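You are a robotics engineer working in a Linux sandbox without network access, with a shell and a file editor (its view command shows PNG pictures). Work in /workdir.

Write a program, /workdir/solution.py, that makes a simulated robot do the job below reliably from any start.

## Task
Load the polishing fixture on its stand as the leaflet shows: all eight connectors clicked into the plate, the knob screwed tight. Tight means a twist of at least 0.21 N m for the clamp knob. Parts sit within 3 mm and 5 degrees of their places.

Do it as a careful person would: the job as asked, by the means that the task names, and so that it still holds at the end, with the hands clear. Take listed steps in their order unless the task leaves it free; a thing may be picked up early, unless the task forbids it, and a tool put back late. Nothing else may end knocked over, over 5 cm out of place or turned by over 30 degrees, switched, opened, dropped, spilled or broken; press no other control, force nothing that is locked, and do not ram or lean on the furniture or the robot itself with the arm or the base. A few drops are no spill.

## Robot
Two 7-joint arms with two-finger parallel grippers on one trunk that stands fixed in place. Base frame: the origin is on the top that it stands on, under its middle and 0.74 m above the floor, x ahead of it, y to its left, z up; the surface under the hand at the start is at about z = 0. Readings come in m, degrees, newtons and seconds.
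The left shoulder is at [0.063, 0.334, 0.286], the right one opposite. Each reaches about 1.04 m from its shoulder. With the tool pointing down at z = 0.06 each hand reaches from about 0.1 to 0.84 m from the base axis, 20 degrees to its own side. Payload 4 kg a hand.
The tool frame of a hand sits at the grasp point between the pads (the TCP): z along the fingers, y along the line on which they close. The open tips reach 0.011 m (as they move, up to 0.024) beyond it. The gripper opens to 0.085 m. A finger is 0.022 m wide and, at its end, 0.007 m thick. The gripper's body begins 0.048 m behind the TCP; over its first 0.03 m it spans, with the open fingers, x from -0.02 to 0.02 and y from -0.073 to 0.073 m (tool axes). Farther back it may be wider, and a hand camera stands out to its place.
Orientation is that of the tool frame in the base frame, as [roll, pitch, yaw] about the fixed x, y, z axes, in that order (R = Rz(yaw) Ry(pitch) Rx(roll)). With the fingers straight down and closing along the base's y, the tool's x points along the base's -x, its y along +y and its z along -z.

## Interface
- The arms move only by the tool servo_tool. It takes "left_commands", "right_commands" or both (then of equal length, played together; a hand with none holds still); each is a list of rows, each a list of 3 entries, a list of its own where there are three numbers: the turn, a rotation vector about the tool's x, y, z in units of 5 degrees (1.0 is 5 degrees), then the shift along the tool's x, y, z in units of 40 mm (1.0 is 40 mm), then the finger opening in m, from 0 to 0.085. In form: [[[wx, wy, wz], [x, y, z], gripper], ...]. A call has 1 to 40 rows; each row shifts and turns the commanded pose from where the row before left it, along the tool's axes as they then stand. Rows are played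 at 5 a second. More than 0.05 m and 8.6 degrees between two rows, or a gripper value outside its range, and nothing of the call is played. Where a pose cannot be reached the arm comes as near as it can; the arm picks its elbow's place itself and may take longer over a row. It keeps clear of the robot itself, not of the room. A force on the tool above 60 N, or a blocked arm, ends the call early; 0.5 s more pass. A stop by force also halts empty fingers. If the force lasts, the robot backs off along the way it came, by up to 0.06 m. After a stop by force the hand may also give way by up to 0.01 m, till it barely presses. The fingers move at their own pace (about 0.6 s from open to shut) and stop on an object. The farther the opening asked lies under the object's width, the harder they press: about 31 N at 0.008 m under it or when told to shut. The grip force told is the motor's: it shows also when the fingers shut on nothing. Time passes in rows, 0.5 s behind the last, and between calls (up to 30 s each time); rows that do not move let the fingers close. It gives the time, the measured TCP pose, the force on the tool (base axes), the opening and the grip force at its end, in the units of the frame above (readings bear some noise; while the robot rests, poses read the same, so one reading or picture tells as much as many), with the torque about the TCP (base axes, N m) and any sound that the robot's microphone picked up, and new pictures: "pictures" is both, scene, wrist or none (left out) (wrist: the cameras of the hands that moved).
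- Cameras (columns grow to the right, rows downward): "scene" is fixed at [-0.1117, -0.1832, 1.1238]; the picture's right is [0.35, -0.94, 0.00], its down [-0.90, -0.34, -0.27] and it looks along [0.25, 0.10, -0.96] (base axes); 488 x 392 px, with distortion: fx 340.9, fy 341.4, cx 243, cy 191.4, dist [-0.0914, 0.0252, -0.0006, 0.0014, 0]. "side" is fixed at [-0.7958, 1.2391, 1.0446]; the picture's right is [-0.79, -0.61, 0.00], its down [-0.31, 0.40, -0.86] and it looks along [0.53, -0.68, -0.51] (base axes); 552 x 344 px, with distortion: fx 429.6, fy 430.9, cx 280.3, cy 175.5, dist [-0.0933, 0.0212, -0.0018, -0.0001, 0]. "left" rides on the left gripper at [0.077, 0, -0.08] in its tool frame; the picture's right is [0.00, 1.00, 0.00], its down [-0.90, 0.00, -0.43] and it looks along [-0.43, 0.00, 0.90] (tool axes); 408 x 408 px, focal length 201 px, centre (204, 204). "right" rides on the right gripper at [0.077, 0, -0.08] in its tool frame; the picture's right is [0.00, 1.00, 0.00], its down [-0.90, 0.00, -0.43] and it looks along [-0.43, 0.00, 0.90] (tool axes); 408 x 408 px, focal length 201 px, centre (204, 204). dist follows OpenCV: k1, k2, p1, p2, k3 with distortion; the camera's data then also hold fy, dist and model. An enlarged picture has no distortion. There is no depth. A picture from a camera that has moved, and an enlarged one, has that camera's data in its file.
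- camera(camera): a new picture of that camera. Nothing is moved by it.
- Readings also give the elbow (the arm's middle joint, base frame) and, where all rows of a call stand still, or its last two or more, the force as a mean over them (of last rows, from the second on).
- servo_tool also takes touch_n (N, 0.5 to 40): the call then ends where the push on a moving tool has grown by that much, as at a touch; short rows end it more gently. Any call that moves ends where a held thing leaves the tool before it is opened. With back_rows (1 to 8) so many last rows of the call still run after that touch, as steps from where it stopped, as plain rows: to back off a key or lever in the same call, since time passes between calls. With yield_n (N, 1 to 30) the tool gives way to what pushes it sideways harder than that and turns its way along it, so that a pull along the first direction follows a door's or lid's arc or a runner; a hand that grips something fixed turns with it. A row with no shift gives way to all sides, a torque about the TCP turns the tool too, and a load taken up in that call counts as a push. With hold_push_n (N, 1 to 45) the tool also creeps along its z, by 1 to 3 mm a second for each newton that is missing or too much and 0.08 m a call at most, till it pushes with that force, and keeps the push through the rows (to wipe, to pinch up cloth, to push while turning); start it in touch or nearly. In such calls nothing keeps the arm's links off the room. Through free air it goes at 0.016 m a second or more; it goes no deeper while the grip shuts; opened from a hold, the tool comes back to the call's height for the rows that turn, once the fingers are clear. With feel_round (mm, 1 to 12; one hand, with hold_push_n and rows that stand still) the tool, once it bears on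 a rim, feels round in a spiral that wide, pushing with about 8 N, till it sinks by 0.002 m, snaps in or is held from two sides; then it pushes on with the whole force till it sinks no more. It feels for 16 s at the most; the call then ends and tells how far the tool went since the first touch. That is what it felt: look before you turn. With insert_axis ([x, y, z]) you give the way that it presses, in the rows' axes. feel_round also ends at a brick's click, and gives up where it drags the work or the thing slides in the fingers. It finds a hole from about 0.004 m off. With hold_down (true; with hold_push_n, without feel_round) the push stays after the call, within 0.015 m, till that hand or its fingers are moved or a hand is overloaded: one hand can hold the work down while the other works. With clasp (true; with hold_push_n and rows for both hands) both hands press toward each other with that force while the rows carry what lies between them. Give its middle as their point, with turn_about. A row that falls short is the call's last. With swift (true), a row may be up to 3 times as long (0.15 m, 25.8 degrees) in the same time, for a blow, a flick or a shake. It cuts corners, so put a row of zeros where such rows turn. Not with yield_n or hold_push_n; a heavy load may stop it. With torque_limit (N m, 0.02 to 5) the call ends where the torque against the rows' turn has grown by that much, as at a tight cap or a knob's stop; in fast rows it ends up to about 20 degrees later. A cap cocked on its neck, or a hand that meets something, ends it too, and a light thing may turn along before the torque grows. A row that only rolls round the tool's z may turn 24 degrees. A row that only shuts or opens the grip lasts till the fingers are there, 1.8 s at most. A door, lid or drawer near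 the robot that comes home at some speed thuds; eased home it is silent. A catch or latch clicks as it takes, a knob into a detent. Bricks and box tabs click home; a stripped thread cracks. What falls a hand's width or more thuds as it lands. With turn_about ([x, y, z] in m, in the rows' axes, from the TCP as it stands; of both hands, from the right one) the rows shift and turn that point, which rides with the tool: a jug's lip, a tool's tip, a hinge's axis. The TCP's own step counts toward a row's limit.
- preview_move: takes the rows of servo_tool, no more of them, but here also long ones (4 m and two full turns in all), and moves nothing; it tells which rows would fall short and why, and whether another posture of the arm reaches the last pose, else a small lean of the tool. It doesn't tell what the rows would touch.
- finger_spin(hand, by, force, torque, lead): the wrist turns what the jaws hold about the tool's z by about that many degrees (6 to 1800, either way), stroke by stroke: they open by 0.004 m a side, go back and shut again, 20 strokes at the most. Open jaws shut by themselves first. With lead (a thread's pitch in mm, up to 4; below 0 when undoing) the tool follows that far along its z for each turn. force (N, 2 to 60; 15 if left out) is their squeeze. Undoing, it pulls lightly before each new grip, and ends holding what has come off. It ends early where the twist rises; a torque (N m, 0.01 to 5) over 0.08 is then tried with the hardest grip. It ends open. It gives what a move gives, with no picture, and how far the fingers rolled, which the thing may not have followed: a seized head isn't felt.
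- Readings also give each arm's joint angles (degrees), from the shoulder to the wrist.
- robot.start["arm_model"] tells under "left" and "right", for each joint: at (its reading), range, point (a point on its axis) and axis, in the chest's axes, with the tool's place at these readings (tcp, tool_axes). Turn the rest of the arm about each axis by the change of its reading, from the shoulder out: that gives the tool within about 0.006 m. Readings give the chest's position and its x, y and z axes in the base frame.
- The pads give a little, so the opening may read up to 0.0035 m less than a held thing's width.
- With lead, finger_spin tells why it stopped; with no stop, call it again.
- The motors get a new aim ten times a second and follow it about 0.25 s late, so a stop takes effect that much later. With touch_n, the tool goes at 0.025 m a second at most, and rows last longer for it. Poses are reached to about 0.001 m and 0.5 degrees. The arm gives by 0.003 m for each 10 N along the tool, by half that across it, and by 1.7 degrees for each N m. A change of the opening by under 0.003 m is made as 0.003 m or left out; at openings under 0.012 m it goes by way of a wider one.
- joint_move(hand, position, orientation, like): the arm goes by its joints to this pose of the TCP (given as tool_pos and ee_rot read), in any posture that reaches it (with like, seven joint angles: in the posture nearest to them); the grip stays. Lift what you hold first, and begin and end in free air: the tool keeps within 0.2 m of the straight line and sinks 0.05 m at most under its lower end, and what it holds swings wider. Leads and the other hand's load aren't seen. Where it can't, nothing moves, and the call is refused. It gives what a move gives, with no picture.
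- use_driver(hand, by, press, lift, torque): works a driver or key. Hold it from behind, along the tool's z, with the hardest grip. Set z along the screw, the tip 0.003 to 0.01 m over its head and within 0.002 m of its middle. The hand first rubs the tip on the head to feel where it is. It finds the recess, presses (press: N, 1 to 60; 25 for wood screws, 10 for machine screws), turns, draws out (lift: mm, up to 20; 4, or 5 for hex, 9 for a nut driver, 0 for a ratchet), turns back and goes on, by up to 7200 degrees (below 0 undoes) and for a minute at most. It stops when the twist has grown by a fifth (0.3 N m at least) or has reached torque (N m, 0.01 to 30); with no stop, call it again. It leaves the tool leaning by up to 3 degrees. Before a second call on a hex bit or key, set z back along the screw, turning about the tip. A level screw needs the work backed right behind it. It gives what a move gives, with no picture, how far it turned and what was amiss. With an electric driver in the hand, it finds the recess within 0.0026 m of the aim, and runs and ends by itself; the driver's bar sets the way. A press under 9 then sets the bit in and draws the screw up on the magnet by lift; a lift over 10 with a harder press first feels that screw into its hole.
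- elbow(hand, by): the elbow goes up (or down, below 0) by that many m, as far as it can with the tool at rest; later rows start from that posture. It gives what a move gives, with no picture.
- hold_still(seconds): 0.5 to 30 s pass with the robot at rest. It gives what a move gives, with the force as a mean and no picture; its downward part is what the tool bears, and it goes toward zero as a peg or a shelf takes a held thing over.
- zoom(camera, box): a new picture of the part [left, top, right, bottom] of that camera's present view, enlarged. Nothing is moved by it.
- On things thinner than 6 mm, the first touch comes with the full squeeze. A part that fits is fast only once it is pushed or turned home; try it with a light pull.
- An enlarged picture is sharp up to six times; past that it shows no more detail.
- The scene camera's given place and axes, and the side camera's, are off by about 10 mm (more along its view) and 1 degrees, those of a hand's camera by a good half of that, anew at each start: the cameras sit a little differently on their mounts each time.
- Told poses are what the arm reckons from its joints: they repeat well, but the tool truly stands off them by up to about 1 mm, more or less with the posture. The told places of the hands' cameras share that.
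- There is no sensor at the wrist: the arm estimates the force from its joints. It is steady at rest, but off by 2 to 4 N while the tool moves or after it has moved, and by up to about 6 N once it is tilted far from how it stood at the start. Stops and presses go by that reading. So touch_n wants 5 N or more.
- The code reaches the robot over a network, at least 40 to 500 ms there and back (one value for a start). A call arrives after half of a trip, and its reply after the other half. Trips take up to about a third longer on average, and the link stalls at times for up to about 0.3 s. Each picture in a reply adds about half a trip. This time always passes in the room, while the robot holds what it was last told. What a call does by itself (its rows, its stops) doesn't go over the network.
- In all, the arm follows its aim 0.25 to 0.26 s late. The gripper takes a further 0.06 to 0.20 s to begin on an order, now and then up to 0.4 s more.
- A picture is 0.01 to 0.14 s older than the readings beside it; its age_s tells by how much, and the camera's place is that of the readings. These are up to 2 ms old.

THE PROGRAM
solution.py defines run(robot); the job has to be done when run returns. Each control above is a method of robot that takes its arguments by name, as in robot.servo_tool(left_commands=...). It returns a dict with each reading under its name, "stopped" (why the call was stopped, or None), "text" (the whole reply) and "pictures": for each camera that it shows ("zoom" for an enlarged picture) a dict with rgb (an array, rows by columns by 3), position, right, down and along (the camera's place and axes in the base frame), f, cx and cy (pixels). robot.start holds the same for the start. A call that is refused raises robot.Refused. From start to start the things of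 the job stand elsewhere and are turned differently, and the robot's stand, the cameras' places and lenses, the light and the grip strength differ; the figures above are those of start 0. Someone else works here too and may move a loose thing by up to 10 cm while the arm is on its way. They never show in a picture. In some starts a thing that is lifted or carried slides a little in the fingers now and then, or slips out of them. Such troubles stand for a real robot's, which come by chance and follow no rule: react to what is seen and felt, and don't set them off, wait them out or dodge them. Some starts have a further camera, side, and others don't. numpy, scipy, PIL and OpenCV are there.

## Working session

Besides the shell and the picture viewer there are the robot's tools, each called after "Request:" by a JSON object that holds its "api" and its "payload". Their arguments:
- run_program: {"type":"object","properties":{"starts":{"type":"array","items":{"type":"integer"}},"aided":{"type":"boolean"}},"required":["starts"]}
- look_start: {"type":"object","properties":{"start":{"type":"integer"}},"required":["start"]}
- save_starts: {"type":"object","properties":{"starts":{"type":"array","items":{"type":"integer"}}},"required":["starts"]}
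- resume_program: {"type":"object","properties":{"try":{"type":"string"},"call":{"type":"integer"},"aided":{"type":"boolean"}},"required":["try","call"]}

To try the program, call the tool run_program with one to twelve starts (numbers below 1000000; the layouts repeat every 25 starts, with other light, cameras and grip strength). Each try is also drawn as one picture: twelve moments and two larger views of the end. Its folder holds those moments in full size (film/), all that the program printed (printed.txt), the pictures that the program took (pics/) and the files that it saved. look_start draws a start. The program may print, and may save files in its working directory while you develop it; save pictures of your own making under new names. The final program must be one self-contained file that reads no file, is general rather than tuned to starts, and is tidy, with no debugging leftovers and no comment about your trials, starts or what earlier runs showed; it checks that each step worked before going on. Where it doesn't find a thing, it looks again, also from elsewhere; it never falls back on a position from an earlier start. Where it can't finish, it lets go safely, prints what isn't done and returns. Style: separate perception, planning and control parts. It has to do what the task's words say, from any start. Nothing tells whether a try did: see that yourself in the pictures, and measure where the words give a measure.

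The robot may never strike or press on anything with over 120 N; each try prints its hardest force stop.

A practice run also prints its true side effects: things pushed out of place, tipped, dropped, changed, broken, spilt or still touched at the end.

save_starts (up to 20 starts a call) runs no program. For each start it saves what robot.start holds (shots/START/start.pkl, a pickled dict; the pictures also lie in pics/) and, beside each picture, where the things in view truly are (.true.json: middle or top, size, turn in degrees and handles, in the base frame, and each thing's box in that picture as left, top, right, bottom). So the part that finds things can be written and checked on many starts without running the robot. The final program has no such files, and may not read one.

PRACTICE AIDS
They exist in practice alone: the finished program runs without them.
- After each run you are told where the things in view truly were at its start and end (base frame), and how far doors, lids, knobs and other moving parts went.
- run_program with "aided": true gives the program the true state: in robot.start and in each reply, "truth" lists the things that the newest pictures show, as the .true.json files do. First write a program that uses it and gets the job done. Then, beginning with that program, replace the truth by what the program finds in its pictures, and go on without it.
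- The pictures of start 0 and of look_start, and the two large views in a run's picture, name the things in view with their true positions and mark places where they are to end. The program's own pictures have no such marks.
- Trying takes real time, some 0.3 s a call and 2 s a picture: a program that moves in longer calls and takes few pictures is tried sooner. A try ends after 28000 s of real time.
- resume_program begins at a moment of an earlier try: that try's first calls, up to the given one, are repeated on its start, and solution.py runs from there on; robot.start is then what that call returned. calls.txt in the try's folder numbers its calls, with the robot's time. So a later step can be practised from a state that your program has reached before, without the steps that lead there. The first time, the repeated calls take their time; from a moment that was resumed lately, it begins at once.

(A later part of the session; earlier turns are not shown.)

```bash
cd /workdir && cat src/g_plan.py src/h_control.py
```

```text
PATH_MARGIN = 15 * MM
MOST_LEAN = 35
DICE = np.random.default_rng(0)


def line_points(start, end, step=2.5):
    return np.linspace(start, end, int(np.abs(end - start).max() / step) + 2)


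class PathSearch:
    """Joint paths with room to spare, by two trees that grow towards each other."""

    def __init__(self, space, gap, load, start, end):
        self.space, self.gap, self.load = space, gap, load
        self.ends = np.array([start, end])
        self.spare = space.room(self.ends, gap, load) - MM

    def free(self, joints):
        """Near its ends, a path may have as little room as they have."""
        distances = np.abs(joints[:, None] - self.ends).max(axis=2)
        margin = np.minimum(PATH_MARGIN, np.min(self.spare + distances * 0.4 * MM, axis=1))
        free = self.space.room(joints, self.gap, self.load) >= margin
        if self.load:
            poses = self.space.kinematics.forward(np.vstack([self.ends, joints]))[0] @ self.load[1]
            leans = np.array([lean_of(pose) for pose in poses])
            free &= leans[2:] < leans[:2].max() + MOST_LEAN
        return free

    def clear(self, start, end):
        points = line_points(start, end)
        return self.free(points[::5]).all() and self.free(points).all()

    def grow(self, tree, aim, most):
        """Grow the tree from its nearest node towards the aim; tells whether it got there."""
        path = min(tree, key=lambda path: np.linalg.norm(path[-1] - aim))
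        points = line_points(path[-1], aim)
        reached = np.append(self.free(points[:most]), False).argmin()
        if reached > 2 or reached == len(points):
            tree.append(path + [points[reached - 1]])
        return reached == len(points)

    def shortened(self, path):
        for _ in range(3):
            points = np.vstack([np.linspace(a, b, 3, endpoint=False) for a, b in zip(path, path[1:])] + [path[-1]])[::-1]
            path, index = [points[0]], 0
            while index < len(points) - 1:
                index = next((k for k in range(len(points) - 1, index + 1, -1) if self.clear(points[index], points[k])), index + 1)
                path.append(points[index])
        return path[::-1]

    def find(self, rounds=400):
        start, end = self.ends
        if self.clear(start, end):
            return [start, end]
        trees = [[[start]], [[end]]]
        low, high = self.space.kinematics.limits.T + [[4], [-4]]
        for count in range(rounds):
            one, other = trees[count % 2], trees[1 - count % 2]
            aim = start + DICE.random() * (end - start) + DICE.normal(0, min(15 + count / 2, 70), 7)
            self.grow(one, np.clip(aim, low, high), 16)
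            if self.grow(other, one[-1][-1], None):
                return self.shortened(trees[0][-1] + trees[1][-1][-2::-1])
        return None


def in_legs(kinematics, path):
    """The path's stops, with more of them where the tool would stray far from the straight line."""
    stops = []
    for start, end in zip(path, path[1:]):
        track = kinematics.forward(np.linspace(start, end, 13))[0][:, :3, 3]
        strays = np.linalg.norm(track - np.linspace(track[0], track[-1], 13), axis=1).max() > 0.16
        sinks = track[:, 2].min() < track[[0, -1], 2].min() - 0.035
        stops += in_legs(kinematics, [start, (start + end) / 2, end]) if strays or sinks else [end]
    return stops


@dataclass(frozen=True)
class Grasp:
    """The tool's pose in the frame of a part, and the yaw and tilt by which it goes."""
    yaw: int
    tilt: int
    pose: np.ndarray


@dataclass(frozen=True)
class Grip:
    """How a kind is held, in mm: its widths along y and x, the height of the fingertips over its bottom,
    and how much wider than it the fingers open."""
    widths: tuple
    tips: float
    spare: float

    @property
    def yaws(self):
        return range(0, 360, 15 if len(self.widths) == 1 else 90)

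    def width(self, yaw):
        return self.widths[yaw // 90 % len(self.widths)] * MM

    def opening(self):
        return (max(self.widths) + self.spare) * MM

    def grasp(self, yaw, tilt):
        """Tilted fingers take the part near their lower corner."""
        turn = pointing_down(yaw, tilt)
        on_tips = -6 * MM * np.sign(tilt), 0, finger_reach(self.width(yaw))
        return Grasp(yaw, tilt, frame((self.tips + 2.5 * abs(turn[2, 0])) * MM * UP - turn @ on_tips, turn))

    def grasps(self, tilts):
        return [self.grasp(yaw, tilt) for yaw in self.yaws for tilt in tilts]


GRIPS = {PLATE: Grip((12,), 41, 24), CONNECTOR: Grip((8, 9), 16, 8), GUIDE: Grip((30,), 8, 14),
         LARGE_RING: Grip((56,), 4, 14), SMALL_RING: Grip((42,), 3.5, 14), KNOB: Grip((32,), 3.5, 14)}
STEADYING_GRASPS = Grip((12,), 62, 24).grasps((35, 48, 60, 72, -35, -50))
RUN_UP = 0.07
TILT_COSTS = {0: 0, 15: 6, -15: 8, 30: 14, -30: 18, 45: 28}
HOVER = 0.145
ARM_CHANGE_COST = 7


def seating_tilts(kind):
    """The knob is spun about the tool's axis, so it has to be held straight."""
    return [0] if kind is KNOB else TILT_COSTS


def is_seatable(held):
    """Whether a part that may have slid is still held well enough to be pushed or screwed home."""
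    if held.kind is CONNECTOR:
        tips = apply(inverse(held.place), [(side * 6 * MM, 0, finger_reach(8 * MM)) for side in (-1, 1)])
        return 12 * MM < tips[:, 2].min() < 23.5 * MM and np.hypot(*tips[:, :2].mean(axis=0)) < 8 * MM
    return held.kind is not KNOB or (lean_of(held.place) > 177 and np.hypot(*held.place[:2, 3]) < 2 * MM)


def rise_over(pose):
    """How far a part is lifted from this pose before it travels."""
    return max(HOVER - pose[2, 3], 0.06)


@dataclass
class Stance:
    """A way to come down on a part or a seat: the grasp, the joint angles above it and the cost."""
    target: Thing
    grasp: Grasp
    joints: np.ndarray
    cost: float


@dataclass
class Transfer:
    arm: object
    pick: Stance
    place: Stance
    cost: float


def stances(space, targets, grasps, shunned, run_up=None):
    """The hand comes from above, or over the length run_up along its own axis."""
    keys = list(itertools.product(targets, grasps))
    tools = np.array([target.pose @ grasp.pose for target, grasp in keys])
    backs = -run_up * tools[:, :3, 2] if run_up else np.outer([rise_over(target.pose) for target, _ in keys], UP)
    costs, joints = space.approaches(tools, backs, GRIPS[targets[0].kind].opening())
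    for posture in shunned:
        costs[np.abs(joints - posture).max(axis=2) < 20] = np.inf
    return [Stance(*keys[row], joints[row, column], costs[row, column])
            for row in range(len(keys)) for column in np.argsort(costs[row])[:5] if np.isfinite(costs[row, column])]


def pair_up(arm, picks, places, extra):
    """The cheapest transfer for each pair of part and seat that one grasp can join."""
    def table(group):
        return [np.array(column) for column in zip(*[(id(s.target), s.grasp.yaw, s.grasp.tilt, s.joints, s.cost) for s in group])]

    if not picks or not places:
        return []
    (parts, yaws, tilts, above, costs), (seats, seat_yaws, seat_tilts, above_seat, seat_costs) = table(picks), table(places)
    costs = costs + travel_time(arm.joints, above) + [TILT_COSTS[tilt] + extra for tilt in tilts]
    period = picks[0].target.kind.period or 1
    rows, columns = np.nonzero((tilts[:, None] == seat_tilts) & ((yaws[:, None] - seat_yaws) % period == 0))
    totals = costs[rows] + seat_costs[columns] + travel_time(above[rows], above_seat[columns])
    order = np.argsort(totals)
    firsts = np.unique(np.column_stack([parts[rows], seats[columns]])[order], axis=0, return_index=True)[1]
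    return [Transfer(arm, picks[rows[k]], places[columns[k]], totals[k]) for k in order[firsts]]


def cheapest(transfers, part=None, seat=None):
    fitting = [one for one in transfers if part in (None, one.pick.target) and seat in (None, one.place.target)]
    return min(fitting, key=lambda transfer: transfer.cost, default=None)


REST = np.array([-55, -10, 0, 95, 0, 70, 0.0])
REGRASP_COST = 60


class Planner:
    """Chooses hands, grasps and paths. Of an arm it reads the kinematics, joints, gap and shunned postures."""

    def __init__(self, world, arms):
        self.world, self.arms = world, arms

    def other(self, arm):
        return next(other for other in self.arms if other is not arm)

    def obstacles(self, without=(), seats=()):
        things = [thing for thing in [*self.world.things, *seats] if thing not in without and thing.carrier not in self.arms]
        walls = [] if self.world.partition is None else [moved_balls(self.world.partition, PARTITION)]
        return np.vstack([MAST, *walls, *[moved_balls(thing.pose, BODIES[thing.kind]) for thing in things]])

    def space(self, arm, without=(), seats=(), other_joints=REST, floor=0.0):
        other = arm_balls(self.other(arm).kinematics, other_joints, self.other(arm).gap)
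        return Space(arm.kinematics, np.vstack([self.obstacles(without, seats), other]), floor)

    def picks(self, arm, parts, tilts):
        grasps = GRIPS[parts[0].kind].grasps(tilts)
        return [stance for part in parts for stance in stances(self.space(arm, [part]), [part], grasps, arm.shunned)]

    def places(self, arm, seats, grasps, part):
        """Each seat is taken to be the last of them that is filled."""
        return [stance for seat in seats for stance in stances(self.space(arm, [seat, part], seats), [seat], grasps, arm.shunned)]

    def free_spots(self, kind, near, count=8):
        """Seats on the bare mat, near a pose and well away from everything."""
        obstacles = np.vstack([self.obstacles(), *[column_balls(arm.kinematics) for arm in self.arms]])
        obstacles = obstacles[obstacles[:, 2] < 0.3]
        steps = np.arange(-0.36, 0.37, 0.02)
        spots = near[:2, 3] + np.array(list(itertools.product(steps, steps)))
        room = np.array([min(np.min(np.linalg.norm(obstacles[:, :2] - spot, axis=1) - obstacles[:, 3]),
                             cv2.pointPolygonTest(self.world.mat.astype(np.float32), tuple(spot), True) - 0.04) for spot in spots])
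        merit = np.where(room > kind.radius + 0.03, np.minimum(room - kind.radius, 0.06) - 0.15 * np.hypot(*(spots - near[:2, 3]).T), -np.inf)
        seats = []
        for _ in range(count):
            if np.isfinite(merit.max()):
                spot = spots[merit.argmax()]
                seats += [Thing(kind, upright(*spot, 0, yaw_of(near) + yaw)) for yaw in ([0] if kind.is_round else range(0, 180, 45))]
                merit[np.hypot(*(spots - spot).T) < 0.07] = -np.inf
        return seats

    def by_way_of_table(self, part, seat, busy):
        """The first half of a transfer that changes its grasp or its hand at a free spot."""
        spots, grip, there, onward = self.free_spots(part.kind, seat.pose), GRIPS[part.kind], [], []
        for arm in self.arms if spots else ():
            at_spots = stances(self.space(arm, [part]), spots, grip.grasps(TILT_COSTS), arm.shunned)
            there += pair_up(arm, self.picks(arm, [part], TILT_COSTS), at_spots, ARM_CHANGE_COST * (arm is not busy))
            onward += pair_up(arm, at_spots, self.places(arm, [seat], grip.grasps(seating_tilts(part.kind)), part), 0)
        halves = [(cheapest(there, seat=spot), cheapest(onward, part=spot)) for spot in spots]
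        return cheapest([replace(one, cost=one.cost + other.cost) for one, other in halves if one and other])

    def next_transfer(self, parts, seats, busy):
        """Match the parts to the seats, and give the cheapest transfer that brings one of them on."""
        tilts = seating_tilts(parts[0].kind)
        grasps = GRIPS[parts[0].kind].grasps(tilts)
        direct = [transfer for arm in self.arms for transfer in pair_up(
            arm, self.picks(arm, parts, tilts), self.places(arm, seats, grasps, parts[0]), ARM_CHANGE_COST * (arm is not busy))]
        best = [[cheapest(direct, part, seat) for seat in seats] for part in parts]
        costs = np.array([[one.cost if one else REGRASP_COST for one in row] for row in best])
        for row, column in sorted(zip(*linear_sum_assignment(costs)), key=lambda pair: costs[pair]):
            transfer = best[row][column] or self.by_way_of_table(parts[row], seats[column], busy)
            if transfer:
                return transfer
        return cheapest(direct)

    def onward(self, arm, part, seats):
        """The cheapest stance that sets down a part as it is held now: in one of the seats, or else on a free spot."""
        grasps = [Grasp(yaw, 0, upright(0, 0, 0, yaw) @ inverse(part.place)) for yaw in range(0, 360, part.kind.period or 15)]
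        found = self.places(arm, seats, grasps, part) if is_seatable(part) else []
        spots = [] if found else self.free_spots(part.kind, upright(*part.pose[:2, 3]))
        found = stances(self.space(arm), spots, grasps, arm.shunned) if spots else found
        return min(found, key=lambda stance: stance.cost + travel_time(arm.joints, stance.joints), default=None)

    def steadyings(self, arm, plate, other_joints):
        """The stances in which the arm holds the plate by its post beside the other arm, the cheapest first."""
        found = stances(self.space(arm, other_joints=other_joints), [plate], STEADYING_GRASPS, arm.shunned, RUN_UP)
        return sorted(found, key=lambda stance: stance.cost + travel_time(arm.joints, stance.joints))

    def floor(self):
        """How high the hand travels: over all parts, and over everything while the bench isn't known."""
        return 0.35 if self.world.partition is None else 0.105

    def viewpoint(self, point, busy):
        """An arm and joint angles from which its camera looks down on the point, or None."""
        turns = [pointing_down(yaw, tilt) for yaw in range(0, 360, 30) for tilt in (0, 20, -15)]
        heights = self.floor() + np.array([0.17, 0.27])
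        sights = [(turn, turn @ SIGHT_LINE[:3, 2], height) for turn in turns for height in heights]
        tools = np.array([frame(point - sight * height / -sight[2] - turn @ SIGHT_LINE[:3, 3], turn) for turn, sight, height in sights])
        best = np.inf, None
        for arm in self.arms:
            costs, joints = self.space(arm, floor=self.floor() + 0.02).approaches(tools, np.zeros((len(tools), 3)), arm.gap)
            costs += travel_time(arm.joints, joints) + ARM_CHANGE_COST * (arm is not busy)
            for posture in arm.shunned:
                costs[np.abs(joints - posture).max(axis=2) < 20] = np.inf
            if costs.min() < best[0]:
                best = costs.min(), (arm, joints[np.unravel_index(costs.argmin(), costs.shape)])
        return best[1]

    def path(self, arm, goal):
        """Stops on the way to the goal's joint angles, or None."""
        load = next(((thing.kind, thing.place) for thing in self.world.on(arm)), None)
        space = self.space(arm, other_joints=self.other(arm).joints, floor=self.floor())
        path = PathSearch(space, arm.gap, load, arm.joints, goal).find()
        return path and in_legs(arm.kinematics, path)


# ======================================================================================================
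# Control
# ======================================================================================================

class Setback(Exception):
    """Something didn't work out; the step may be tried again."""


class Failure(Exception):
    """The job can't go on."""


class Camera:
    """The scene camera, or the camera of an arm. Its mount is its pose in the base frame or in the tool's."""

    def __init__(self, robot, name, arm=None):
        self.robot, self.name, self.arm = robot, name, arm
        self.told = told_pose(robot.start["pictures"][name])
        self.mount = inverse(arm.pose) @ self.told if arm else self.told
        self.lens = View(robot.start["pictures"][name], self.told)

    @property
    def pose(self):
        return self.arm.pose @ self.mount if self.arm else self.mount

    def view(self, picture):
        return View(picture, self.pose, *((self.arm.pose, self.arm.gap) if self.arm else ()))

    def enlarge(self, low, high):
        return self.view(self.robot.zoom(camera=self.name, box=[int(edge) for edge in (*low, *high)])["pictures"]["zoom"])

    def look(self, points=None):
        """A new view: the whole picture, or the part of it that shows these points."""
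        if points is None:
            return self.view(self.robot.camera(camera=self.name)["pictures"][self.name])
        self.lens.pose, size = self.pose, self.lens.size
        pixels = np.clip(self.lens.project(points), 0, size)
        half = np.clip(np.max(np.ptp(pixels, axis=0) / size), 1 / 6, 1) * size / 2
        centre = np.clip((pixels.min(axis=0) + pixels.max(axis=0)) / 2, half, size - half)
        return self.enlarge(centre - half, centre + half)

    def calibrate(self):
        """Find the camera's true place on the hand from the open fingers; tells whether they were made out."""
        for _ in range(2):
            tips = [box_corners(*box((-16, 16), (side * 34, side * 64), (-34, 20))) for side in (-1, 1)]
            self.mount, score = find_mount([self.look(apply(self.arm.pose, tip)) for tip in tips])
            if score > 0.8:
                return True
        self.mount = inverse(self.arm.pose) @ told_pose(self.robot.camera(camera=self.name)["pictures"][self.name])
        return False


class Arm:
    """One arm: its last readings, the pose that it aims at, and the moves that it can make.

    Rows count from the aim, not from the measured pose, which strays a little and gives under a load.
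    """

    def __init__(self, robot, side):
        self.robot, self.side = robot, side
        chest = frame(robot.start["chest position"], np.transpose(robot.start["chest axes"]))
        self.kinematics = Kinematics(robot.start["arm_model"][side], chest)
        self.shunned, self.opening = [], WIDEST
        self.note(robot.start)
        self.camera = Camera(robot, side, self)

    def note(self, reply, aim=None):
        turn = Rotation.from_euler("xyz", reply[f"{self.side}_ee_rot"], degrees=True).as_matrix()
        self.pose = frame(reply[f"{self.side}_tool_pos"], turn)
        self.joints, self.gap = np.array(reply[f"{self.side}_joint angles"], float), reply[f"{self.side}_finger_gap"]
        self.force, self.torque = np.array(reply[f"{self.side}_force"]), np.array(reply[f"{self.side}_torque"])
        self.stopped, self.text = reply.get("stopped"), reply.get("text", "")
        self.heard = " ".join(line for line in self.text.splitlines() if line.startswith("heard"))
        give = (3 + 0.6 * np.linalg.norm(self.force)) * MM
        self.aim = aim if aim is not None and not self.stopped and np.linalg.norm(aim[:3, 3] - self.pose[:3, 3]) < give else self.pose

    def rows(self, targets, step):
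        """The rows that lead straight through the targets, each with the pose at which it ends."""
        rows, start = [], self.aim
        for target in targets:
            turn, shift = turn_vector(start[:3, :3].T @ target[:3, :3]), target[:3, 3] - start[:3, 3]
            count = int(max(np.linalg.norm(shift) / step, np.linalg.norm(turn) / 6)) + 1
            poses = [frame(start[:3, 3] + shift * share, start[:3, :3] @ turning(turn * share)) for share in np.linspace(0, 1, count + 1)]
            rows += [([*np.round([turn / 5 / count, shift @ before[:3, :3] / 0.04 / count], 6).tolist(), float(self.opening)], after)
                     for before, after in zip(poses, poses[1:])]
            start = target
        return rows

    def play(self, rows, **options):
        for first in range(0, len(rows), 40):
            commands, ends = zip(*rows[first:first + 40])
            try:
                self.note(self.robot.servo_tool(**{f"{self.side}_commands": list(commands)}, pictures="none", **options), ends[-1])
            except self.robot.Refused as refusal:
                raise Setback(f"a move was refused: {refusal}") from refusal
            if self.stopped:
                break

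    def move(self, *targets, step=0.02, **options):
        self.play(self.rows(targets, step), **options)

    def sink(self, depth, force, step):
        """Go straight down until this force is felt."""
        start = self.aim
        self.move(shifted(start, -depth * UP), step=step, touch_n=force)
        if self.stopped and apart(start, self.pose) < 2 * MM:
            self.aim = shifted(start, (self.pose[2, 3] - start[2, 3]) * UP)

    def press(self, touching, force):
        """Press with this force on what the tool just touches at that pose."""
        self.move(shifted(touching, self.kinematics.compliance(self.joints) @ force), step=0.002)

    def set_fingers(self, opening):
        self.opening = opening
        self.move(self.aim, self.aim)

    def feel_in(self, force):
        """Feel round for the hole under the held part."""
        self.move(self.aim, self.aim, hold_push_n=force, feel_round=3, insert_axis=(-self.pose[2, :3]).tolist())
        self.aim = self.pose

    def can_reach(self, *targets):
        commands = [row for row, _ in self.rows(targets, 0.03)[:40]]
        return "fall short" not in self.robot.preview_move(**{f"{self.side}_commands": commands})["text"]

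    def jump(self, joints):
        """Go straight to these joint angles."""
        pose = self.kinematics.forward(joints[None])[0][0]
        orientation = Rotation.from_matrix(pose[:3, :3]).as_euler("xyz", degrees=True)
        try:
            self.note(self.robot.joint_move(hand=self.side, position=pose[:3, 3].tolist(), orientation=orientation.tolist(), like=joints.tolist()), pose)
        except self.robot.Refused as refusal:
            raise Setback(f"a joint move was refused: {refusal}") from refusal
        self.aim = shifted(self.aim, (self.pose[:3, 3] - self.aim[:3, 3]) / 2)
        if self.stopped or np.abs(self.joints - joints).max() > 25:
            raise Setback(f"the {self.side} arm didn't arrive: {self.stopped}")

    def spin(self, by, **options):
        self.note(self.robot.finger_spin(hand=self.side, by=by, **options))
        self.opening = self.gap


class Pilot:
    """Moves one arm at a time across the bench, while the other rests out of its way."""

    def __init__(self, planner):
        self.planner, self.busy = planner, None

    def follow(self, arm, goal):
        try:
            stops = self.planner.path(arm, goal)
            if not stops:
                raise Setback(f"the {arm.side} arm has no free path")
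            for joints in stops:
                arm.jump(joints)
        except Setback:
            arm.shunned.append(goal)
            raise

    def rest(self, arm):
        if np.abs(arm.joints - REST).max() > 15:
            self.follow(arm, REST)

    def travel(self, arm, goal):
        self.rest(self.planner.other(arm))
        self.busy = arm
        if np.abs(arm.joints - goal).max() > 3:
            self.follow(arm, goal)
```

```bash
cd /workdir && cat src/i_job.py; cat debug.py
```

```text
# ======================================================================================================
# The job
# ======================================================================================================

STACK = {PLATE: 0.030, GUIDE: 0.058, LARGE_RING: 0.0865, SMALL_RING: 0.1005, KNOB: 0.1145}
SURE = 0.5


class Lookout:
    """Keeps the world up to date by taking views."""

    def __init__(self, robot, world, pilot):
        self.world, self.pilot, self.arms = world, pilot, pilot.planner.arms
        self.scene = Camera(robot, "scene")

    def is_free(self, pose, seeker):
        """Whether nothing else that is known lies at this place."""
        others = [thing for thing in self.world.things if thing is not seeker and thing.carrier is None]
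        return not any(thing.kind.covers(apply(inverse(thing.pose), pose[:3, 3])) for thing in others)

    def search(self, camera, table, thing):
        """The pose at which an enlarged view confirms the thing on this map, or None."""
        for guess in table.guesses(thing.kind, 4, 0.5):
            if self.is_free(guess, thing):
                fit = fit_on_table(camera.look(apply(guess, thing.kind.hull(15))), thing.kind, guess, any_yaw=True)
                if fit.score > SURE and fit.seen > 0.5:
                    return fit.pose
        return None

    def scan(self, camera, centre, reach):
        table = TableMap(camera.look(), centre, reach)
        for thing in [thing for thing in self.world.lost if thing.kind.outline]:
            pose = self.search(camera, table, thing)
            if pose is not None:
                self.world.find(thing, pose)

    def learn_bench(self):
        """Register the scene camera on the things found so far, and find the leaflet, the mat and the partition in it."""
        if not self.world.things:
            return
        self.scene.mount = self.scene.told
        drift, score = find_drift(self.scene.look(), [(thing.kind, thing.pose) for thing in self.world.things])
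        if score < 0.4:
            return
        self.scene.mount = drift @ self.scene.told
        self.scan(self.scene, (0.25, -0.05), 0.7)
        view, stand = self.scene.look(), self.world.one(STAND)
        leaflet = max((fit_leaflet([view], guess, 20) for guess in guess_leaflet(view)), key=lambda fit: fit.score)
        if stand and leaflet.score > 0.3:
            self.world.things.append(Thing(LEAFLET, leaflet.pose))
            self.world.mat = mat_corners(view)
            self.world.partition = find_partition(self.world.mat, bench_frame(stand.pose, leaflet.pose), leaflet.pose)

    def survey(self):
        self.world.lost += [Thing(kind, np.eye(4)) for kind in (STAND, HOLDER, HOLDER, PLATE, GUIDE, LARGE_RING, SMALL_RING, KNOB)]
        for arm in self.arms:
            arm.camera.calibrate()
            self.scan(arm.camera, (0.25, -0.05), 0.6)
        self.learn_bench()
        self.seek()

    def seek(self, near=None):
        """Look for what is lost: with both arms at rest, then from one place after another."""
        def done():
            return not self.world.lost and self.world.partition is not None

        spots = np.array([(x, y, 0) for x in (0.3, 0.05, 0.52) for y in (-0.1, 0.15, -0.35, 0.4, -0.58)])
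        if near is not None:
            spots = np.vstack([near[:3, 3] * (1, 1, 0), spots[np.argsort(np.linalg.norm(spots - near[:3, 3], axis=1))]])
        for index, spot in enumerate(spots):
            if done():
                return
            try:
                if index == (0 if near is None else 1):
                    for arm in self.arms:
                        self.pilot.rest(arm)
                    self.learn_bench() if self.world.partition is None else self.scan(self.scene, (0.25, -0.05), 0.7)
                viewpoint = not done() and self.pilot.planner.viewpoint(spot, self.pilot.busy)
                if viewpoint:
                    self.pilot.travel(*viewpoint)
                    self.scan(viewpoint[0].camera, spot, 0.3)
                    if self.world.partition is None:
                        self.learn_bench()
            except Setback as setback:
                print(f"While looking around, {setback}.")

    def track(self, view, thing):
        """Correct the place of a thing that should be where it was; tells whether it is, or None if it is hidden."""
        pose = upright(*thing.pose[:2, 3], 0 if thing.carrier is None else STACK[thing.kind], yaw_of(thing.pose))
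        fit = fit_on_table(view, thing.kind, pose)
        if fit.seen < 0.12 and not view.shows(view.project(apply(pose, thing.kind.hull()))).all():
            return None
        if fit.score > SURE - 0.05:
            thing.put(fit.pose, thing.carrier)
        return fit.score > SURE - 0.05

    def check_around(self, arm, centre):
        """Follow the loose things near the hand that somebody has moved; tells whether there were any."""
        view, moved = arm.camera.look(), False
        for thing in self.world.things:
            if thing.carrier is None and thing.kind not in (STAND, LEAFLET, CONNECTOR) and apart(thing.pose, centre) < 0.25:
                fit = fit_on_table(view, thing.kind, thing.pose)
                if fit.score < 0.4 and np.mean(view.shows(view.project(apply(thing.pose, thing.kind.hull())))) > 0.5:
                    pose = self.search(arm.camera, TableMap(view, thing.pose[:2, 3], 0.12 + thing.kind.radius), thing)
                    if pose is not None:
                        moved |= apart(pose, thing.pose) > 8 * MM
                        thing.put(pose)
        return moved

    def check_part(self, arm, part):
        """Measure a part that is about to be taken."""
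        thing = part.carrier if part.kind is CONNECTOR and part.carrier else part
        if not self.track(arm.camera.look(apply(thing.pose, thing.kind.hull(10))), thing):
            self.world.lose(thing)
            raise Setback(f"the {thing.kind.name} isn't where it was")

    def check_hold(self, arm, part, seat, leeway):
        """Measure the held part in the fingers, and what it is to be set on; tells whether the part has slid."""
        anchor = seat.carrier
        points = [apply(part.pose, part.kind.hull(12)), *([apply(anchor.pose, anchor.kind.hull(5))] if anchor else [])]
        view = arm.camera.look(np.vstack(points))
        fit = fit_held(view, part.kind, part.pose, leeway)
        slid = has_slid(part.pose, fit.pose) and (part.kind is not CONNECTOR or leeway is ANY_SLIDE)
        if fit.score > 0.35:
            part.put(fit.pose, arm)
        view.hide(apply(part.pose, part.kind.hull(2)))
        if anchor and self.track(view, anchor) is False and part.kind is CONNECTOR:
            raise Setback(f"the {anchor.kind.name} isn't in its place")
        return slid


ENTRIES = {PLATE: 10 * MM, CONNECTOR: 10 * MM, GUIDE: 67 * MM, LARGE_RING: 38.5 * MM, SMALL_RING: 24.5 * MM, KNOB: 10.5 * MM}
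TOUCH = 9
PUSH_FORCES, PUSH_LEANS = range(13, 50, 4), (0.14, 0.22, 0.08)
KNOB_LEAD, KNOB_TORQUE = 1.25, 0.32


def tool_over(part, seat, height):
    """The tool's pose that holds the part this high over the seat, turned the nearest way that fits."""
    spin = yaw_of(inverse(seat.pose) @ part.pose)
    spin = part.kind.period * round(spin / part.kind.period) if part.kind.period else spin
    return shifted(seat.pose @ upright(0, 0, 0, spin), height * UP) @ inverse(part.place)


class Handler:
    """Takes parts and sets them down."""

    def __init__(self, world, pilot, lookout):
        self.world, self.pilot, self.lookout = world, pilot, lookout
        self.held, self.height_in_doubt = None, False

    def descend(self, arm, stance, way):
        """Follow the way down but for its last pose, once the arm is known to reach that."""
        if not arm.can_reach(*way):
            arm.shunned.append(stance.joints)
            raise Setback(f"the {arm.side} arm can't come down in this posture")
        arm.move(*way[:-1])

    def lift_clear(self, arm, top):
        """Rise straight up, to the height of this pose."""
        arm.move(shifted(arm.aim, max(top[2, 3] - arm.aim[2, 3], 0) * UP))

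    def pick(self, arm, stance):
        part, grip, grasp = stance.target, GRIPS[stance.target.kind], stance.grasp.pose
        self.pilot.travel(arm, stance.joints)
        if self.lookout.check_around(arm, part.pose):
            raise Setback("something was moved")
        self.lookout.check_part(arm, part)
        near = max(0.07 - part.pose[2, 3], (part.kind.size[2] + 8) * MM) - grip.tips * MM
        arm.opening = grip.opening()
        above = shifted(part.pose @ grasp, rise_over(part.pose) * UP)
        self.descend(arm, stance, [above, shifted(part.pose @ grasp, near * UP), part.pose @ grasp])
        try:
            self.lookout.check_part(arm, part)
            goal = part.pose @ grasp
            arm.move(shifted(goal, near * UP), goal, step=0.005, touch_n=TOUCH)
            if arm.pose[2, 3] > goal[2, 3] + 2.5 * MM:
                arm.shunned.append(stance.joints)
                raise Setback(f"the fingers met something beside the {part.kind.name}")
            arm.set_fingers(0.0)
            if abs(arm.gap - grip.width(stance.grasp.yaw)) > 4 * MM:
                arm.set_fingers(grip.opening())
                raise Setback(f"the fingers didn't close on the {part.kind.name}")
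            part.put(part.pose, arm)
            part.place[1, 3] = inverse(grasp)[1, 3]
            self.held, self.height_in_doubt = part, False
        finally:
            self.lift_clear(arm, above)

    def check_grip(self, arm):
        if self.held and arm.gap < 2 * MM:
            part, self.held = self.held, None
            part.put(part.pose)
            self.world.lose(part)
            arm.set_fingers(GRIPS[part.kind].opening())
            raise Setback(f"the {part.kind.name} slipped out")

    def check_hold(self, arm, seat, leeway):
        """A connector is easily mixed up with others behind it, so its slide is confirmed from higher up."""
        self.check_grip(arm)
        part, held_at, start = self.held, self.held.place, arm.aim
        slid = self.lookout.check_hold(arm, part, seat, leeway)
        if slid and part.kind is CONNECTOR:
            part.place = held_at
            arm.move(shifted(start, 0.04 * UP))
            slid = self.lookout.check_hold(arm, part, seat, leeway)
            arm.move(start)
        if slid:
            self.height_in_doubt = True
            raise Setback(f"the {part.kind.name} has slid in the fingers")

    def place(self, arm, stance):
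        part, seat = self.held, stance.target
        self.check_grip(arm)
        self.pilot.travel(arm, stance.joints)
        self.check_hold(arm, seat, ANY_SLIDE)
        entry = ENTRIES[part.kind] if seat.carrier else 0.0
        above = tool_over(part, seat, rise_over(seat.pose))
        self.descend(arm, stance, [above, tool_over(part, seat, entry + 14 * MM), tool_over(part, seat, 0)])
        try:
            self.check_hold(arm, seat, STEADY)
            if part.kind is CONNECTOR and seat.carrier and self.height_in_doubt:
                self.gauge(arm, seat)
            goal = tool_over(part, seat, 0)
            arm.move(tool_over(part, seat, entry + 7 * MM), step=0.005)
            if seat.carrier is None:
                self.sink(arm, shifted(goal, -10 * MM * UP), TOUCH)
            elif part.kind is CONNECTOR:
                self.click_in(arm, seat, goal)
            elif part.kind is KNOB:
                self.screw_on(arm, goal)
            else:
                self.lower(arm, goal)
            arm.set_fingers(GRIPS[part.kind].opening())
            part.put(goal @ part.place, seat.carrier)
            self.held = None
        except Failure:
            arm.set_fingers(GRIPS[part.kind].opening())
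            self.held = None
            raise
        finally:
            self.lift_clear(arm, above)
        self.check_seat(arm, part)

    def sink(self, arm, goal, force, step=4 * MM):
        """Go straight down until the force is felt or the goal is passed; gives the height left."""
        arm.sink(arm.aim[2, 3] - goal[2, 3] + 5 * MM, force, step)
        self.check_grip(arm)
        return arm.pose[2, 3] - goal[2, 3]

    def gauge(self, arm, seat):
        """Touch the connector on the rim of its socket, to learn how low it hangs in the fingers."""
        part, hover, rim = self.held, arm.aim, seat.pose[2, 3] + ENTRIES[CONNECTOR]
        arm.move(shifted(tool_over(part, seat, 22 * MM), 4 * MM * hover[:3, 1]), step=0.005)
        self.sink(arm, tool_over(part, seat, 5 * MM), TOUCH - 2)
        if not arm.stopped:
            raise Setback("the connector doesn't touch its socket")
        part.put(at_height(arm.camera.pose[:3, 3], part.pose, rim), arm)
        self.lift_clear(arm, tool_over(part, seat, 22 * MM))
        self.lookout.check_hold(arm, part, seat, AT_KNOWN_HEIGHT)
        self.height_in_doubt = False

    def lower(self, arm, goal):
        if self.sink(arm, goal, TOUCH) > 2.5 * MM:
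            arm.feel_in(TOUCH)
            if self.sink(arm, goal, TOUCH + 3) > 2.5 * MM:
                raise Setback(f"the {self.held.kind.name} doesn't go down")

    def click_in(self, arm, seat, goal):
        if self.sink(arm, goal, TOUCH - 1, 2.5 * MM) > 8 * MM and "snap" not in arm.heard:
            arm.feel_in(TOUCH)
        if "snap" in arm.heard:
            return self.lift_clear(arm, arm.pose)
        if arm.pose[2, 3] - goal[2, 3] > 8 * MM or apart(arm.pose, goal) > 4 * MM:
            self.height_in_doubt = True
            raise Setback("the connector doesn't find its socket")
        inward, touching = unit((seat.carrier.pose - seat.pose)[:3, 3] * (1, 1, 0)), arm.aim
        for lean in PUSH_LEANS:
            if self.push_home(arm, lean * inward - UP):
                return
            arm.set_fingers(GRIPS[CONNECTOR].opening())
            arm.move(touching)
            arm.set_fingers(0.0)
        raise Failure("a connector doesn't click")

    def push_home(self, arm, way):
        """Push harder and harder until the click is heard, or the fingers stray or slide; then ease off."""
        touching, start = arm.aim, arm.pose
        for force in PUSH_FORCES:
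            arm.press(touching, force * way)
            clicked = "snap" in arm.heard
            if clicked or arm.stopped or apart(arm.pose, start) > 2.2 * MM or start[2, 3] - arm.pose[2, 3] > 7 * MM:
                break
        arm.move(shifted(touching, (arm.pose[2, 3] - start[2, 3]) * UP), step=0.004)
        return clicked or "snap" in arm.heard

    def screw_on(self, arm, goal):
        self.sink(arm, goal, 6)
        for _ in range(4):
            arm.spin(1800, force=15, torque=KNOB_TORQUE, lead=KNOB_LEAD)
            if arm.stopped:
                break

    def check_seat(self, arm, part):
        view = arm.camera.look(apply(part.pose, part.kind.hull(10)))
        seen = shows_connector(view, part.pose) if part.kind is CONNECTOR else self.lookout.track(view, part)
        if seen is False:
            print(f"The {part.kind.name} isn't seen in its place.")


@dataclass
class Step:
    """A step of the leaflet: its parts, and the seats that they go into."""
    name: str
    parts: list
    seats: list

    def open_ends(self):
        """The parts and the seats that are still to be joined."""
        pairs = [(part, seat) for part in self.parts for seat in self.seats
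                 if part.carrier is seat.carrier and apart(part.pose, seat.pose) < 10 * MM]
        joined = [one for pair in pairs for one in pair]
        return [part for part in self.parts if part not in joined], [seat for seat in self.seats if seat not in joined]


def leaflet_steps(world):
    stand, plate, guide = world.one(STAND), world.one(PLATE), world.one(GUIDE)
    bench = inverse(bench_frame(stand.pose, world.one(LEAFLET).pose))
    far, near = sorted(world.all(HOLDER), key=lambda holder: -(bench @ holder.pose)[1, 3])

    def sockets(side):
        """The far or the near sockets, as the plate lies now."""
        seats = [Thing(CONNECTOR, frame((spot + 3 * UP) * MM), plate) for spot in SOCKET_SPOTS]
        return [seat for seat in seats if side * (bench @ seat.pose)[1, 3] > 0]

    def on(carrier, kind):
        return [Thing(kind, frame((STACK[kind] - STACK.get(carrier.kind, 0)) * UP), carrier)]

    far_ones, near_ones = world.on(far), world.on(near)
    yield Step("the plate on its stand", [plate], on(stand, PLATE))
    yield Step("the far four connectors", far_ones, sockets(1))
    yield Step("the near four connectors", near_ones, sockets(-1))
    yield Step("the boot guide", [guide], on(plate, GUIDE))
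    for kind in (LARGE_RING, SMALL_RING, KNOB):
        yield Step(f"the {kind.name}", [world.one(kind)], on(guide, kind))


MOST_TRIES = 8


class Job:
    def __init__(self, robot):
        self.world, self.arms = World(), [Arm(robot, side) for side in ("left", "right")]
        self.planner = Planner(self.world, self.arms)
        self.pilot = Pilot(self.planner)
        self.lookout = Lookout(robot, self.world, self.pilot)
        self.handler = Handler(self.world, self.pilot, self.lookout)

    def bring_one(self, parts, seats):
        """Bring one of the parts into one of the seats, or to a free spot on its way there."""
        arm, handler = self.pilot.busy, self.handler
        handler.check_grip(arm)
        if handler.held:
            stance = self.planner.onward(arm, handler.held, seats)
            if not stance:
                raise Setback(f"there is no place for the {handler.held.kind.name}")
            return handler.place(arm, stance)
        if self.world.lost:
            self.lookout.seek(self.world.lost[0].pose)
        if self.world.lost:
            raise Failure(f"the {self.world.lost[0].kind.name} isn't found")
        transfer = self.planner.next_transfer(parts, seats, arm)
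        if not transfer:
            raise Setback(f"no grasp brings the {parts[0].kind.name} on")
        handler.pick(transfer.arm, transfer.pick)
        handler.place(transfer.arm, transfer.place)

    def work_through(self, step):
        tries = 0
        while (ends := step.open_ends())[1]:
            try:
                self.bring_one(*ends)
            except Setback as setback:
                print(f"Setback: {setback}.")
            tries += 1
            if len(step.open_ends()[1]) < len(ends[1]):
                tries = 0
                for arm in self.arms:
                    arm.shunned.clear()
            elif tries > MOST_TRIES:
                raise Failure(f"{step.name} didn't work out")

    def run(self):
        world = self.world
        self.lookout.survey()
        for holder in world.all(HOLDER):
            world.things += [Thing(CONNECTOR, frame((spot + 8 * UP) * MM), holder) for spot in SLOT_SPOTS]
        for step in leaflet_steps(world):
            self.work_through(step)
        self.pilot.rest(self.pilot.busy)


def run(robot):
    try:
        Job(robot).run()
    except (Setback, Failure) as failure:
        print(f"Not done: {failure}.")


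# ---- practice only ----
import pickle, traceback, time
np.set_printoptions(precision=2, suppress=True, linewidth=200)
_F = open("debug.txt", "w"); _LOG = []; _N = dict(calls=0, t=0.0, pics=0); _print = print
def _say(*a): _print(f"[{_N['calls']} t{_N['t']:.0f}]", *a, file=_F); _F.flush()
def print(*a): _say("PRINT", *a); _print(*a)
def _d(P): return f"{P[:3,3]/MM} y{yaw_of(P):.1f} l{turn_vector(P[:3,:3]@turning((0,0,-yaw_of(P))))[:2]}"
class _Robot:
    def __init__(s, r): s._r = r; s.start = r.start; s.Refused = r.Refused
    def __getattr__(s, name):
        def call(**k):
            _N["calls"] += 1
            try: r = getattr(s._r, name)(**k)
            except s.Refused as e: _say("REFUSED", name, e); raise
            _N["t"] = r.get("t", _N["t"])
            side = k.get("hand") or next((x[:-9] for x in k if x.endswith("_commands")), None)
            if name == "preview_move":
                if "fall short" in r["text"]: _say("preview", r["text"][:400])
            elif side:
                extra = [l for l in r["text"].split("\n") if not l.startswith(("left_", "right_", "chest", "t:", "right joints allow", "left joints allow"))]
                opt = {a: b for a, b in k.items() if a not in ("hand", "position", "orientation", "like", "pictures", "insert_axis") and not a.endswith("_commands")}
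                e = f" dq{np.abs(np.array(r[side+'_joint angles'])-k['like']).max():.0f} q{np.array(r[side+'_joint angles']).round()}" if name == "joint_move" else ""
                _say(f"  {name[:5]} {side[0]} {opt or ''} {np.array(r[side+'_tool_pos'])*1e3} F{np.array(r[side+'_force'])} g{r[side+'_finger_gap']*1e3:.1f}{e}", (r["stopped"] or "").split("; the commanded")[0].replace("the force on the tool changed by as much as was asked", "TOUCH").split("hand): ")[-1], [l for l in extra if not l.startswith("stopped in row")] or "", f"T{r[side+'_torque']}" if name == "finger_spin" else "")
            return r
        return call
def _wrap(owner, name, after=None, before=None):
    f = owner[name] if isinstance(owner, dict) else getattr(owner, name)
    def g(*a, **k):
        if before: before(*a, **k)
        r = f(*a, **k)
        if after: after(r, *a, **k)
        return r
    if isinstance(owner, dict): owner[name] = g
    else: setattr(owner, name, g)
def _view(v, cam, pic):
    _N["pics"] += 1; v.n = _N["pics"]
    _LOG.append(dict(n=v.n, call=_N["calls"], cam=cam.name, pose=v.pose, tool=v.tool, gap=v.gap, fits=[],
                     pic={k: x for k, x in pic.items() if k != "rgb"}, jpg=cv2.imencode(".png", pic["rgb"][..., ::-1])[1].tobytes()))
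_wrap(Camera, "view", _view)
def _fit(tag):
    def after(f, view, kind, pose, *a, **k):
        _LOG[view.n - 1]["fits"].append((tag, kind.name, pose, f.pose, f.score))
        if tag == "held": _say(f"  held#{view.n} {kind.name} d{(inverse(view.tool)@f.pose)[:3,3]/MM-(inverse(view.tool)@pose)[:3,3]/MM} r{turn_vector(view.tool[:3,:3].T@f.pose[:3,:3]@pose[:3,:3].T@view.tool[:3,:3])} s{f.score:.2f}/{f.seen:.2f} at {f.pose[:3,3]/MM}")
        elif view.focal[0] > 205 and view.distortion is None or f.score < .5: _say(f"  fit#{view.n} {kind.name} {f.pose[:3,3]/MM} d{(f.pose[:3,3]-pose[:3,3])/MM} y{yaw_of(f.pose):.1f} s{f.score:.2f}/{f.seen:.2f}")
    return after
_wrap(globals(), "fit_on_table", _fit("table")); _wrap(globals(), "fit_held", _fit("held"))
_wrap(globals(), "find_mount", lambda r, *a: _say("mount", round(r[1], 2), (r[0][:3, 3] - SIGHT_LINE[:3, 3]) / MM))
_wrap(globals(), "find_drift", lambda r, *a: _say("drift", round(r[1], 2)))
_wrap(Lookout, "survey", lambda r, s: _say("WORLD", [(t.kind.name, t.pose[:2, 3].round(3).tolist(), round(yaw_of(t.pose))) for t in s.world.things], "LOST", [t.kind.name for t in s.world.lost]))
def _save(): pickle.dump(_LOG, open("log.pkl", "wb"))
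_wrap(Handler, "pick", before=lambda s, arm, st: _say("PICK", st.target.kind.name, arm.side, f"y{st.grasp.yaw} t{st.grasp.tilt} c{st.cost:.0f}", st.target.pose[:3, 3] / MM))
_wrap(Handler, "place", before=lambda s, arm, st: _say("PLACE", st.target.kind.name, arm.side, f"y{st.grasp.yaw} t{st.grasp.tilt} c{st.cost:.0f}", st.target.pose[:3, 3] / MM, "" if st.target.carrier else "STAGE"))
_run = run
def run(robot):
    try: _run(_Robot(robot))
    except Exception: print(traceback.format_exc())
    finally: _save(); _print("end", _N)
```

```bash
cd /workdir && cat exp.py | head -80; grep -h "REFUSED" runs/024_start*/debug.txt | cut -c1-260 | sort | uniq -c | sort -rn | head -8; grep -c REFUSED runs/024_start*/debug.txt
```

```text
def _run(robot):
    job=Job(robot); job.lookout.survey(); W=job.world; P=job.planner
    for holder in W.all(HOLDER): W.things += [Thing(CONNECTOR, frame((spot + 8 * UP) * MM), holder) for spot in SLOT_SPOTS]
    rng=np.random.default_rng(int(abs(W.one(PLATE).pose[0,3])*1e5)); data=[]
    def attempt(arm,q):
        q0=arm.joints.copy()
        try: arm.jump(q); ok=True
        except Setback as e: ok=False if "refused" in str(e) else None
        data.append((arm.side,q0,q,P.other(arm).joints.copy(),arm.gap,ok,arm.joints.copy())); return ok
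    for arm,sign,count in ((job.arms[0],1,42),(job.arms[1],-1,12)):
        job.pilot.rest(P.other(arm)); arm.set_fingers(.017); n=0
        while n<count:
            T=frame((rng.uniform(.08,.42),sign*rng.uniform(-.42,.05),.186),pointing_down(rng.uniform(0,360),rng.choice([0,0,15,-15,30,-30])))
            cost,J=P.space(arm).approaches(T[None],np.zeros((1,3)),arm.gap); k=np.flatnonzero(cost[0]<12)
            k=[i for i in k if np.abs(J[0,i]-arm.joints).max()<130]
            if not k: continue
            stops=P.path(arm,J[0,rng.choice(k)])
            if not stops: continue
            n+=1
            for q in stops:
                if not attempt(arm,q):
                    q0=arm.joints.copy()
                    for share in (.25,.5,.75,.9,1.):
                        if not attempt(arm,q0+share*(q-q0)): break
                    break
    pickle.dump(data,open("moves.pkl","wb")); _print(len(data),sum(d[5] is False for d in data))
      1 [257 t392] REFUSED joint_move it found no way there; nothing moved
      1 [256 t392] REFUSED joint_move it found no way there; nothing moved
      1 [255 t392] REFUSED joint_move it found no way there; nothing moved
      1 [254 t392] REFUSED joint_move it found no way there; nothing moved
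      1 [229 t266] REFUSED joint_move it found no way there; nothing moved
      1 [228 t266] REFUSED joint_move it found no way there; nothing moved
      1 [227 t266] REFUSED joint_move it found no way there; nothing moved
      1 [226 t266] REFUSED joint_move it found no way there; nothing moved
runs/024_start1/debug.txt:0
runs/024_start10/debug.txt:8
runs/024_start11/debug.txt:0
runs/024_start12/debug.txt:0
runs/024_start13/debug.txt:0
runs/024_start14/debug.txt:0
runs/024_start15/debug.txt:4
runs/024_start4/debug.txt:0
runs/024_start5/debug.txt:1
runs/024_start7/debug.txt:0
runs/024_start8/debug.txt:4
runs/024_start9/debug.txt:7
```

```bash
cd /workdir && for s in 9 10; do echo == $s; grep -n -B2 "REFUSED" runs/024_start$s/debug.txt | grep -v "^--" | cut -c1-150 | head -60; done
```

```text
== 9
205-[206 t316]   servo l  [210.2  18.  187.6] F[-1.1  0.7  0.3] g16.8   
206-[207 t316] PICK connector left y270 t0 c6 [ 157.03 -263.33    8.05]
207:[208 t316] REFUSED joint_move it found no way there; nothing moved
208-[208 t316] PRINT Setback: a joint move was refused: it found no way there; nothing moved.
209-[208 t316] PICK connector left y270 t0 c6 [ 157.03 -263.33    8.05]
210:[209 t316] REFUSED joint_move it found no way there; nothing moved
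211-[209 t316] PRINT Setback: a joint move was refused: it found no way there; nothing moved.
212-[209 t316] PICK connector left y270 t0 c6 [ 157.03 -263.33    8.05]
213:[210 t316] REFUSED joint_move it found no way there; nothing moved
214-[210 t316] PRINT Setback: a joint move was refused: it found no way there; nothing moved.
215-[210 t316] PICK connector left y270 t0 c7 [ 157.03 -263.33    8.05]
216:[211 t316] REFUSED joint_move it found no way there; nothing moved
217-[211 t316] PRINT Setback: a joint move was refused: it found no way there; nothing moved.
218-[211 t316] PICK connector left y270 t0 c7 [ 157.03 -263.33    8.05]
219:[212 t316] REFUSED joint_move it found no way there; nothing moved
221-[212 t316] PICK connector left y270 t0 c8 [ 157.03 -263.33    8.05]
222-[213 t322]   joint l  [ 175.  -260.1  189.7] F[ 0.1 -0.7  0.1] g16.8 dq4 q[ 58.  55. -57.  61.  46.  83. -80.]   
223:[214 t322] REFUSED joint_move it found no way there; nothing moved
225-[214 t322] PICK connector left y270 t0 c8 [ 157.03 -263.33    8.05]
226-[215 t324]   joint l  [ 201.2 -217.9  246.7] F[-0.3 -0.4  0.5] g16.8 dq4 q[ 53.  51. -66.  66.  54.  91. -92.]   
227:[216 t324] REFUSED joint_move it found no way there; nothing moved
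== 10
162-[164 t202]   servo l  [ 236.  -144.8  185.6] F[-0.2  0.7  1.6] g16.8   
163-[165 t202] PICK connector left y0 t-15 c10 [ 158.89 -286.74    7.97]
164:[166 t202] REFUSED joint_move it found no way there; nothing moved
165-[166 t202] PRINT Setback: a joint move was refused: it found no way there; nothing moved.
166-[166 t202] PICK connector left y0 t-15 c10 [ 158.89 -286.74    7.97]
167:[167 t202] REFUSED joint_move it found no way there; nothing moved
176-[176 t214]   servo l  [ 158.8 -279.8  187.5] F[-2.2  0.2  1.1] g7.9   
177-[176 t214] PLACE connector left y0 t-30 c1 [236.51 -56.3   33.71] 
178:[177 t214] REFUSED joint_move it found no way there; nothing moved
179-[177 t214] PRINT Setback: a joint move was refused: it found no way there; nothing moved.
180-[177 t214] PLACE connector left y0 t0 c1 [236.51 -56.3   33.71] 
181:[178 t214] REFUSED joint_move it found no way there; nothing moved
182-[178 t214] PRINT Setback: a joint move was refused: it found no way there; nothing moved.
183-[178 t214] PLACE connector left y0 t0 c2 [236.51 -56.3   33.71] 
184:[179 t214] REFUSED joint_move it found no way there; nothing moved
213-[205 t256]   joint l  [ 424.7 -326.8  200.2] F[-2.1  0.8 -0.2] g8.9 dq1 q[ 52.  43.  -0.  83. -69.  24. -84.]   
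214-[206 t258]   joint l  [ 400.4 -310.   174. ] F[-0.6  1.2  0.5] g8.9 dq1 q[ 52.  42.  -5.  92. -86.  12. -92.]   
215:[207 t258] REFUSED joint_move it found no way there; nothing moved
216-[207 t258] PRINT Setback: a joint move was refused: it found no way there; nothing moved.
217-[207 t258] PLACE connector left y180 t0 c1 [210.38 -82.21  33.67] 
218:[208 t258] REFUSED joint_move it found no way there; nothing moved
219-[208 t258] PRINT Setback: a joint move was refused: it found no way there; nothing moved.
220-[208 t258] PLACE connector left y180 t0 c2 [ 210.27 -118.95   33.67] 
221:[209 t258] REFUSED joint_move it found no way there; nothing moved
```

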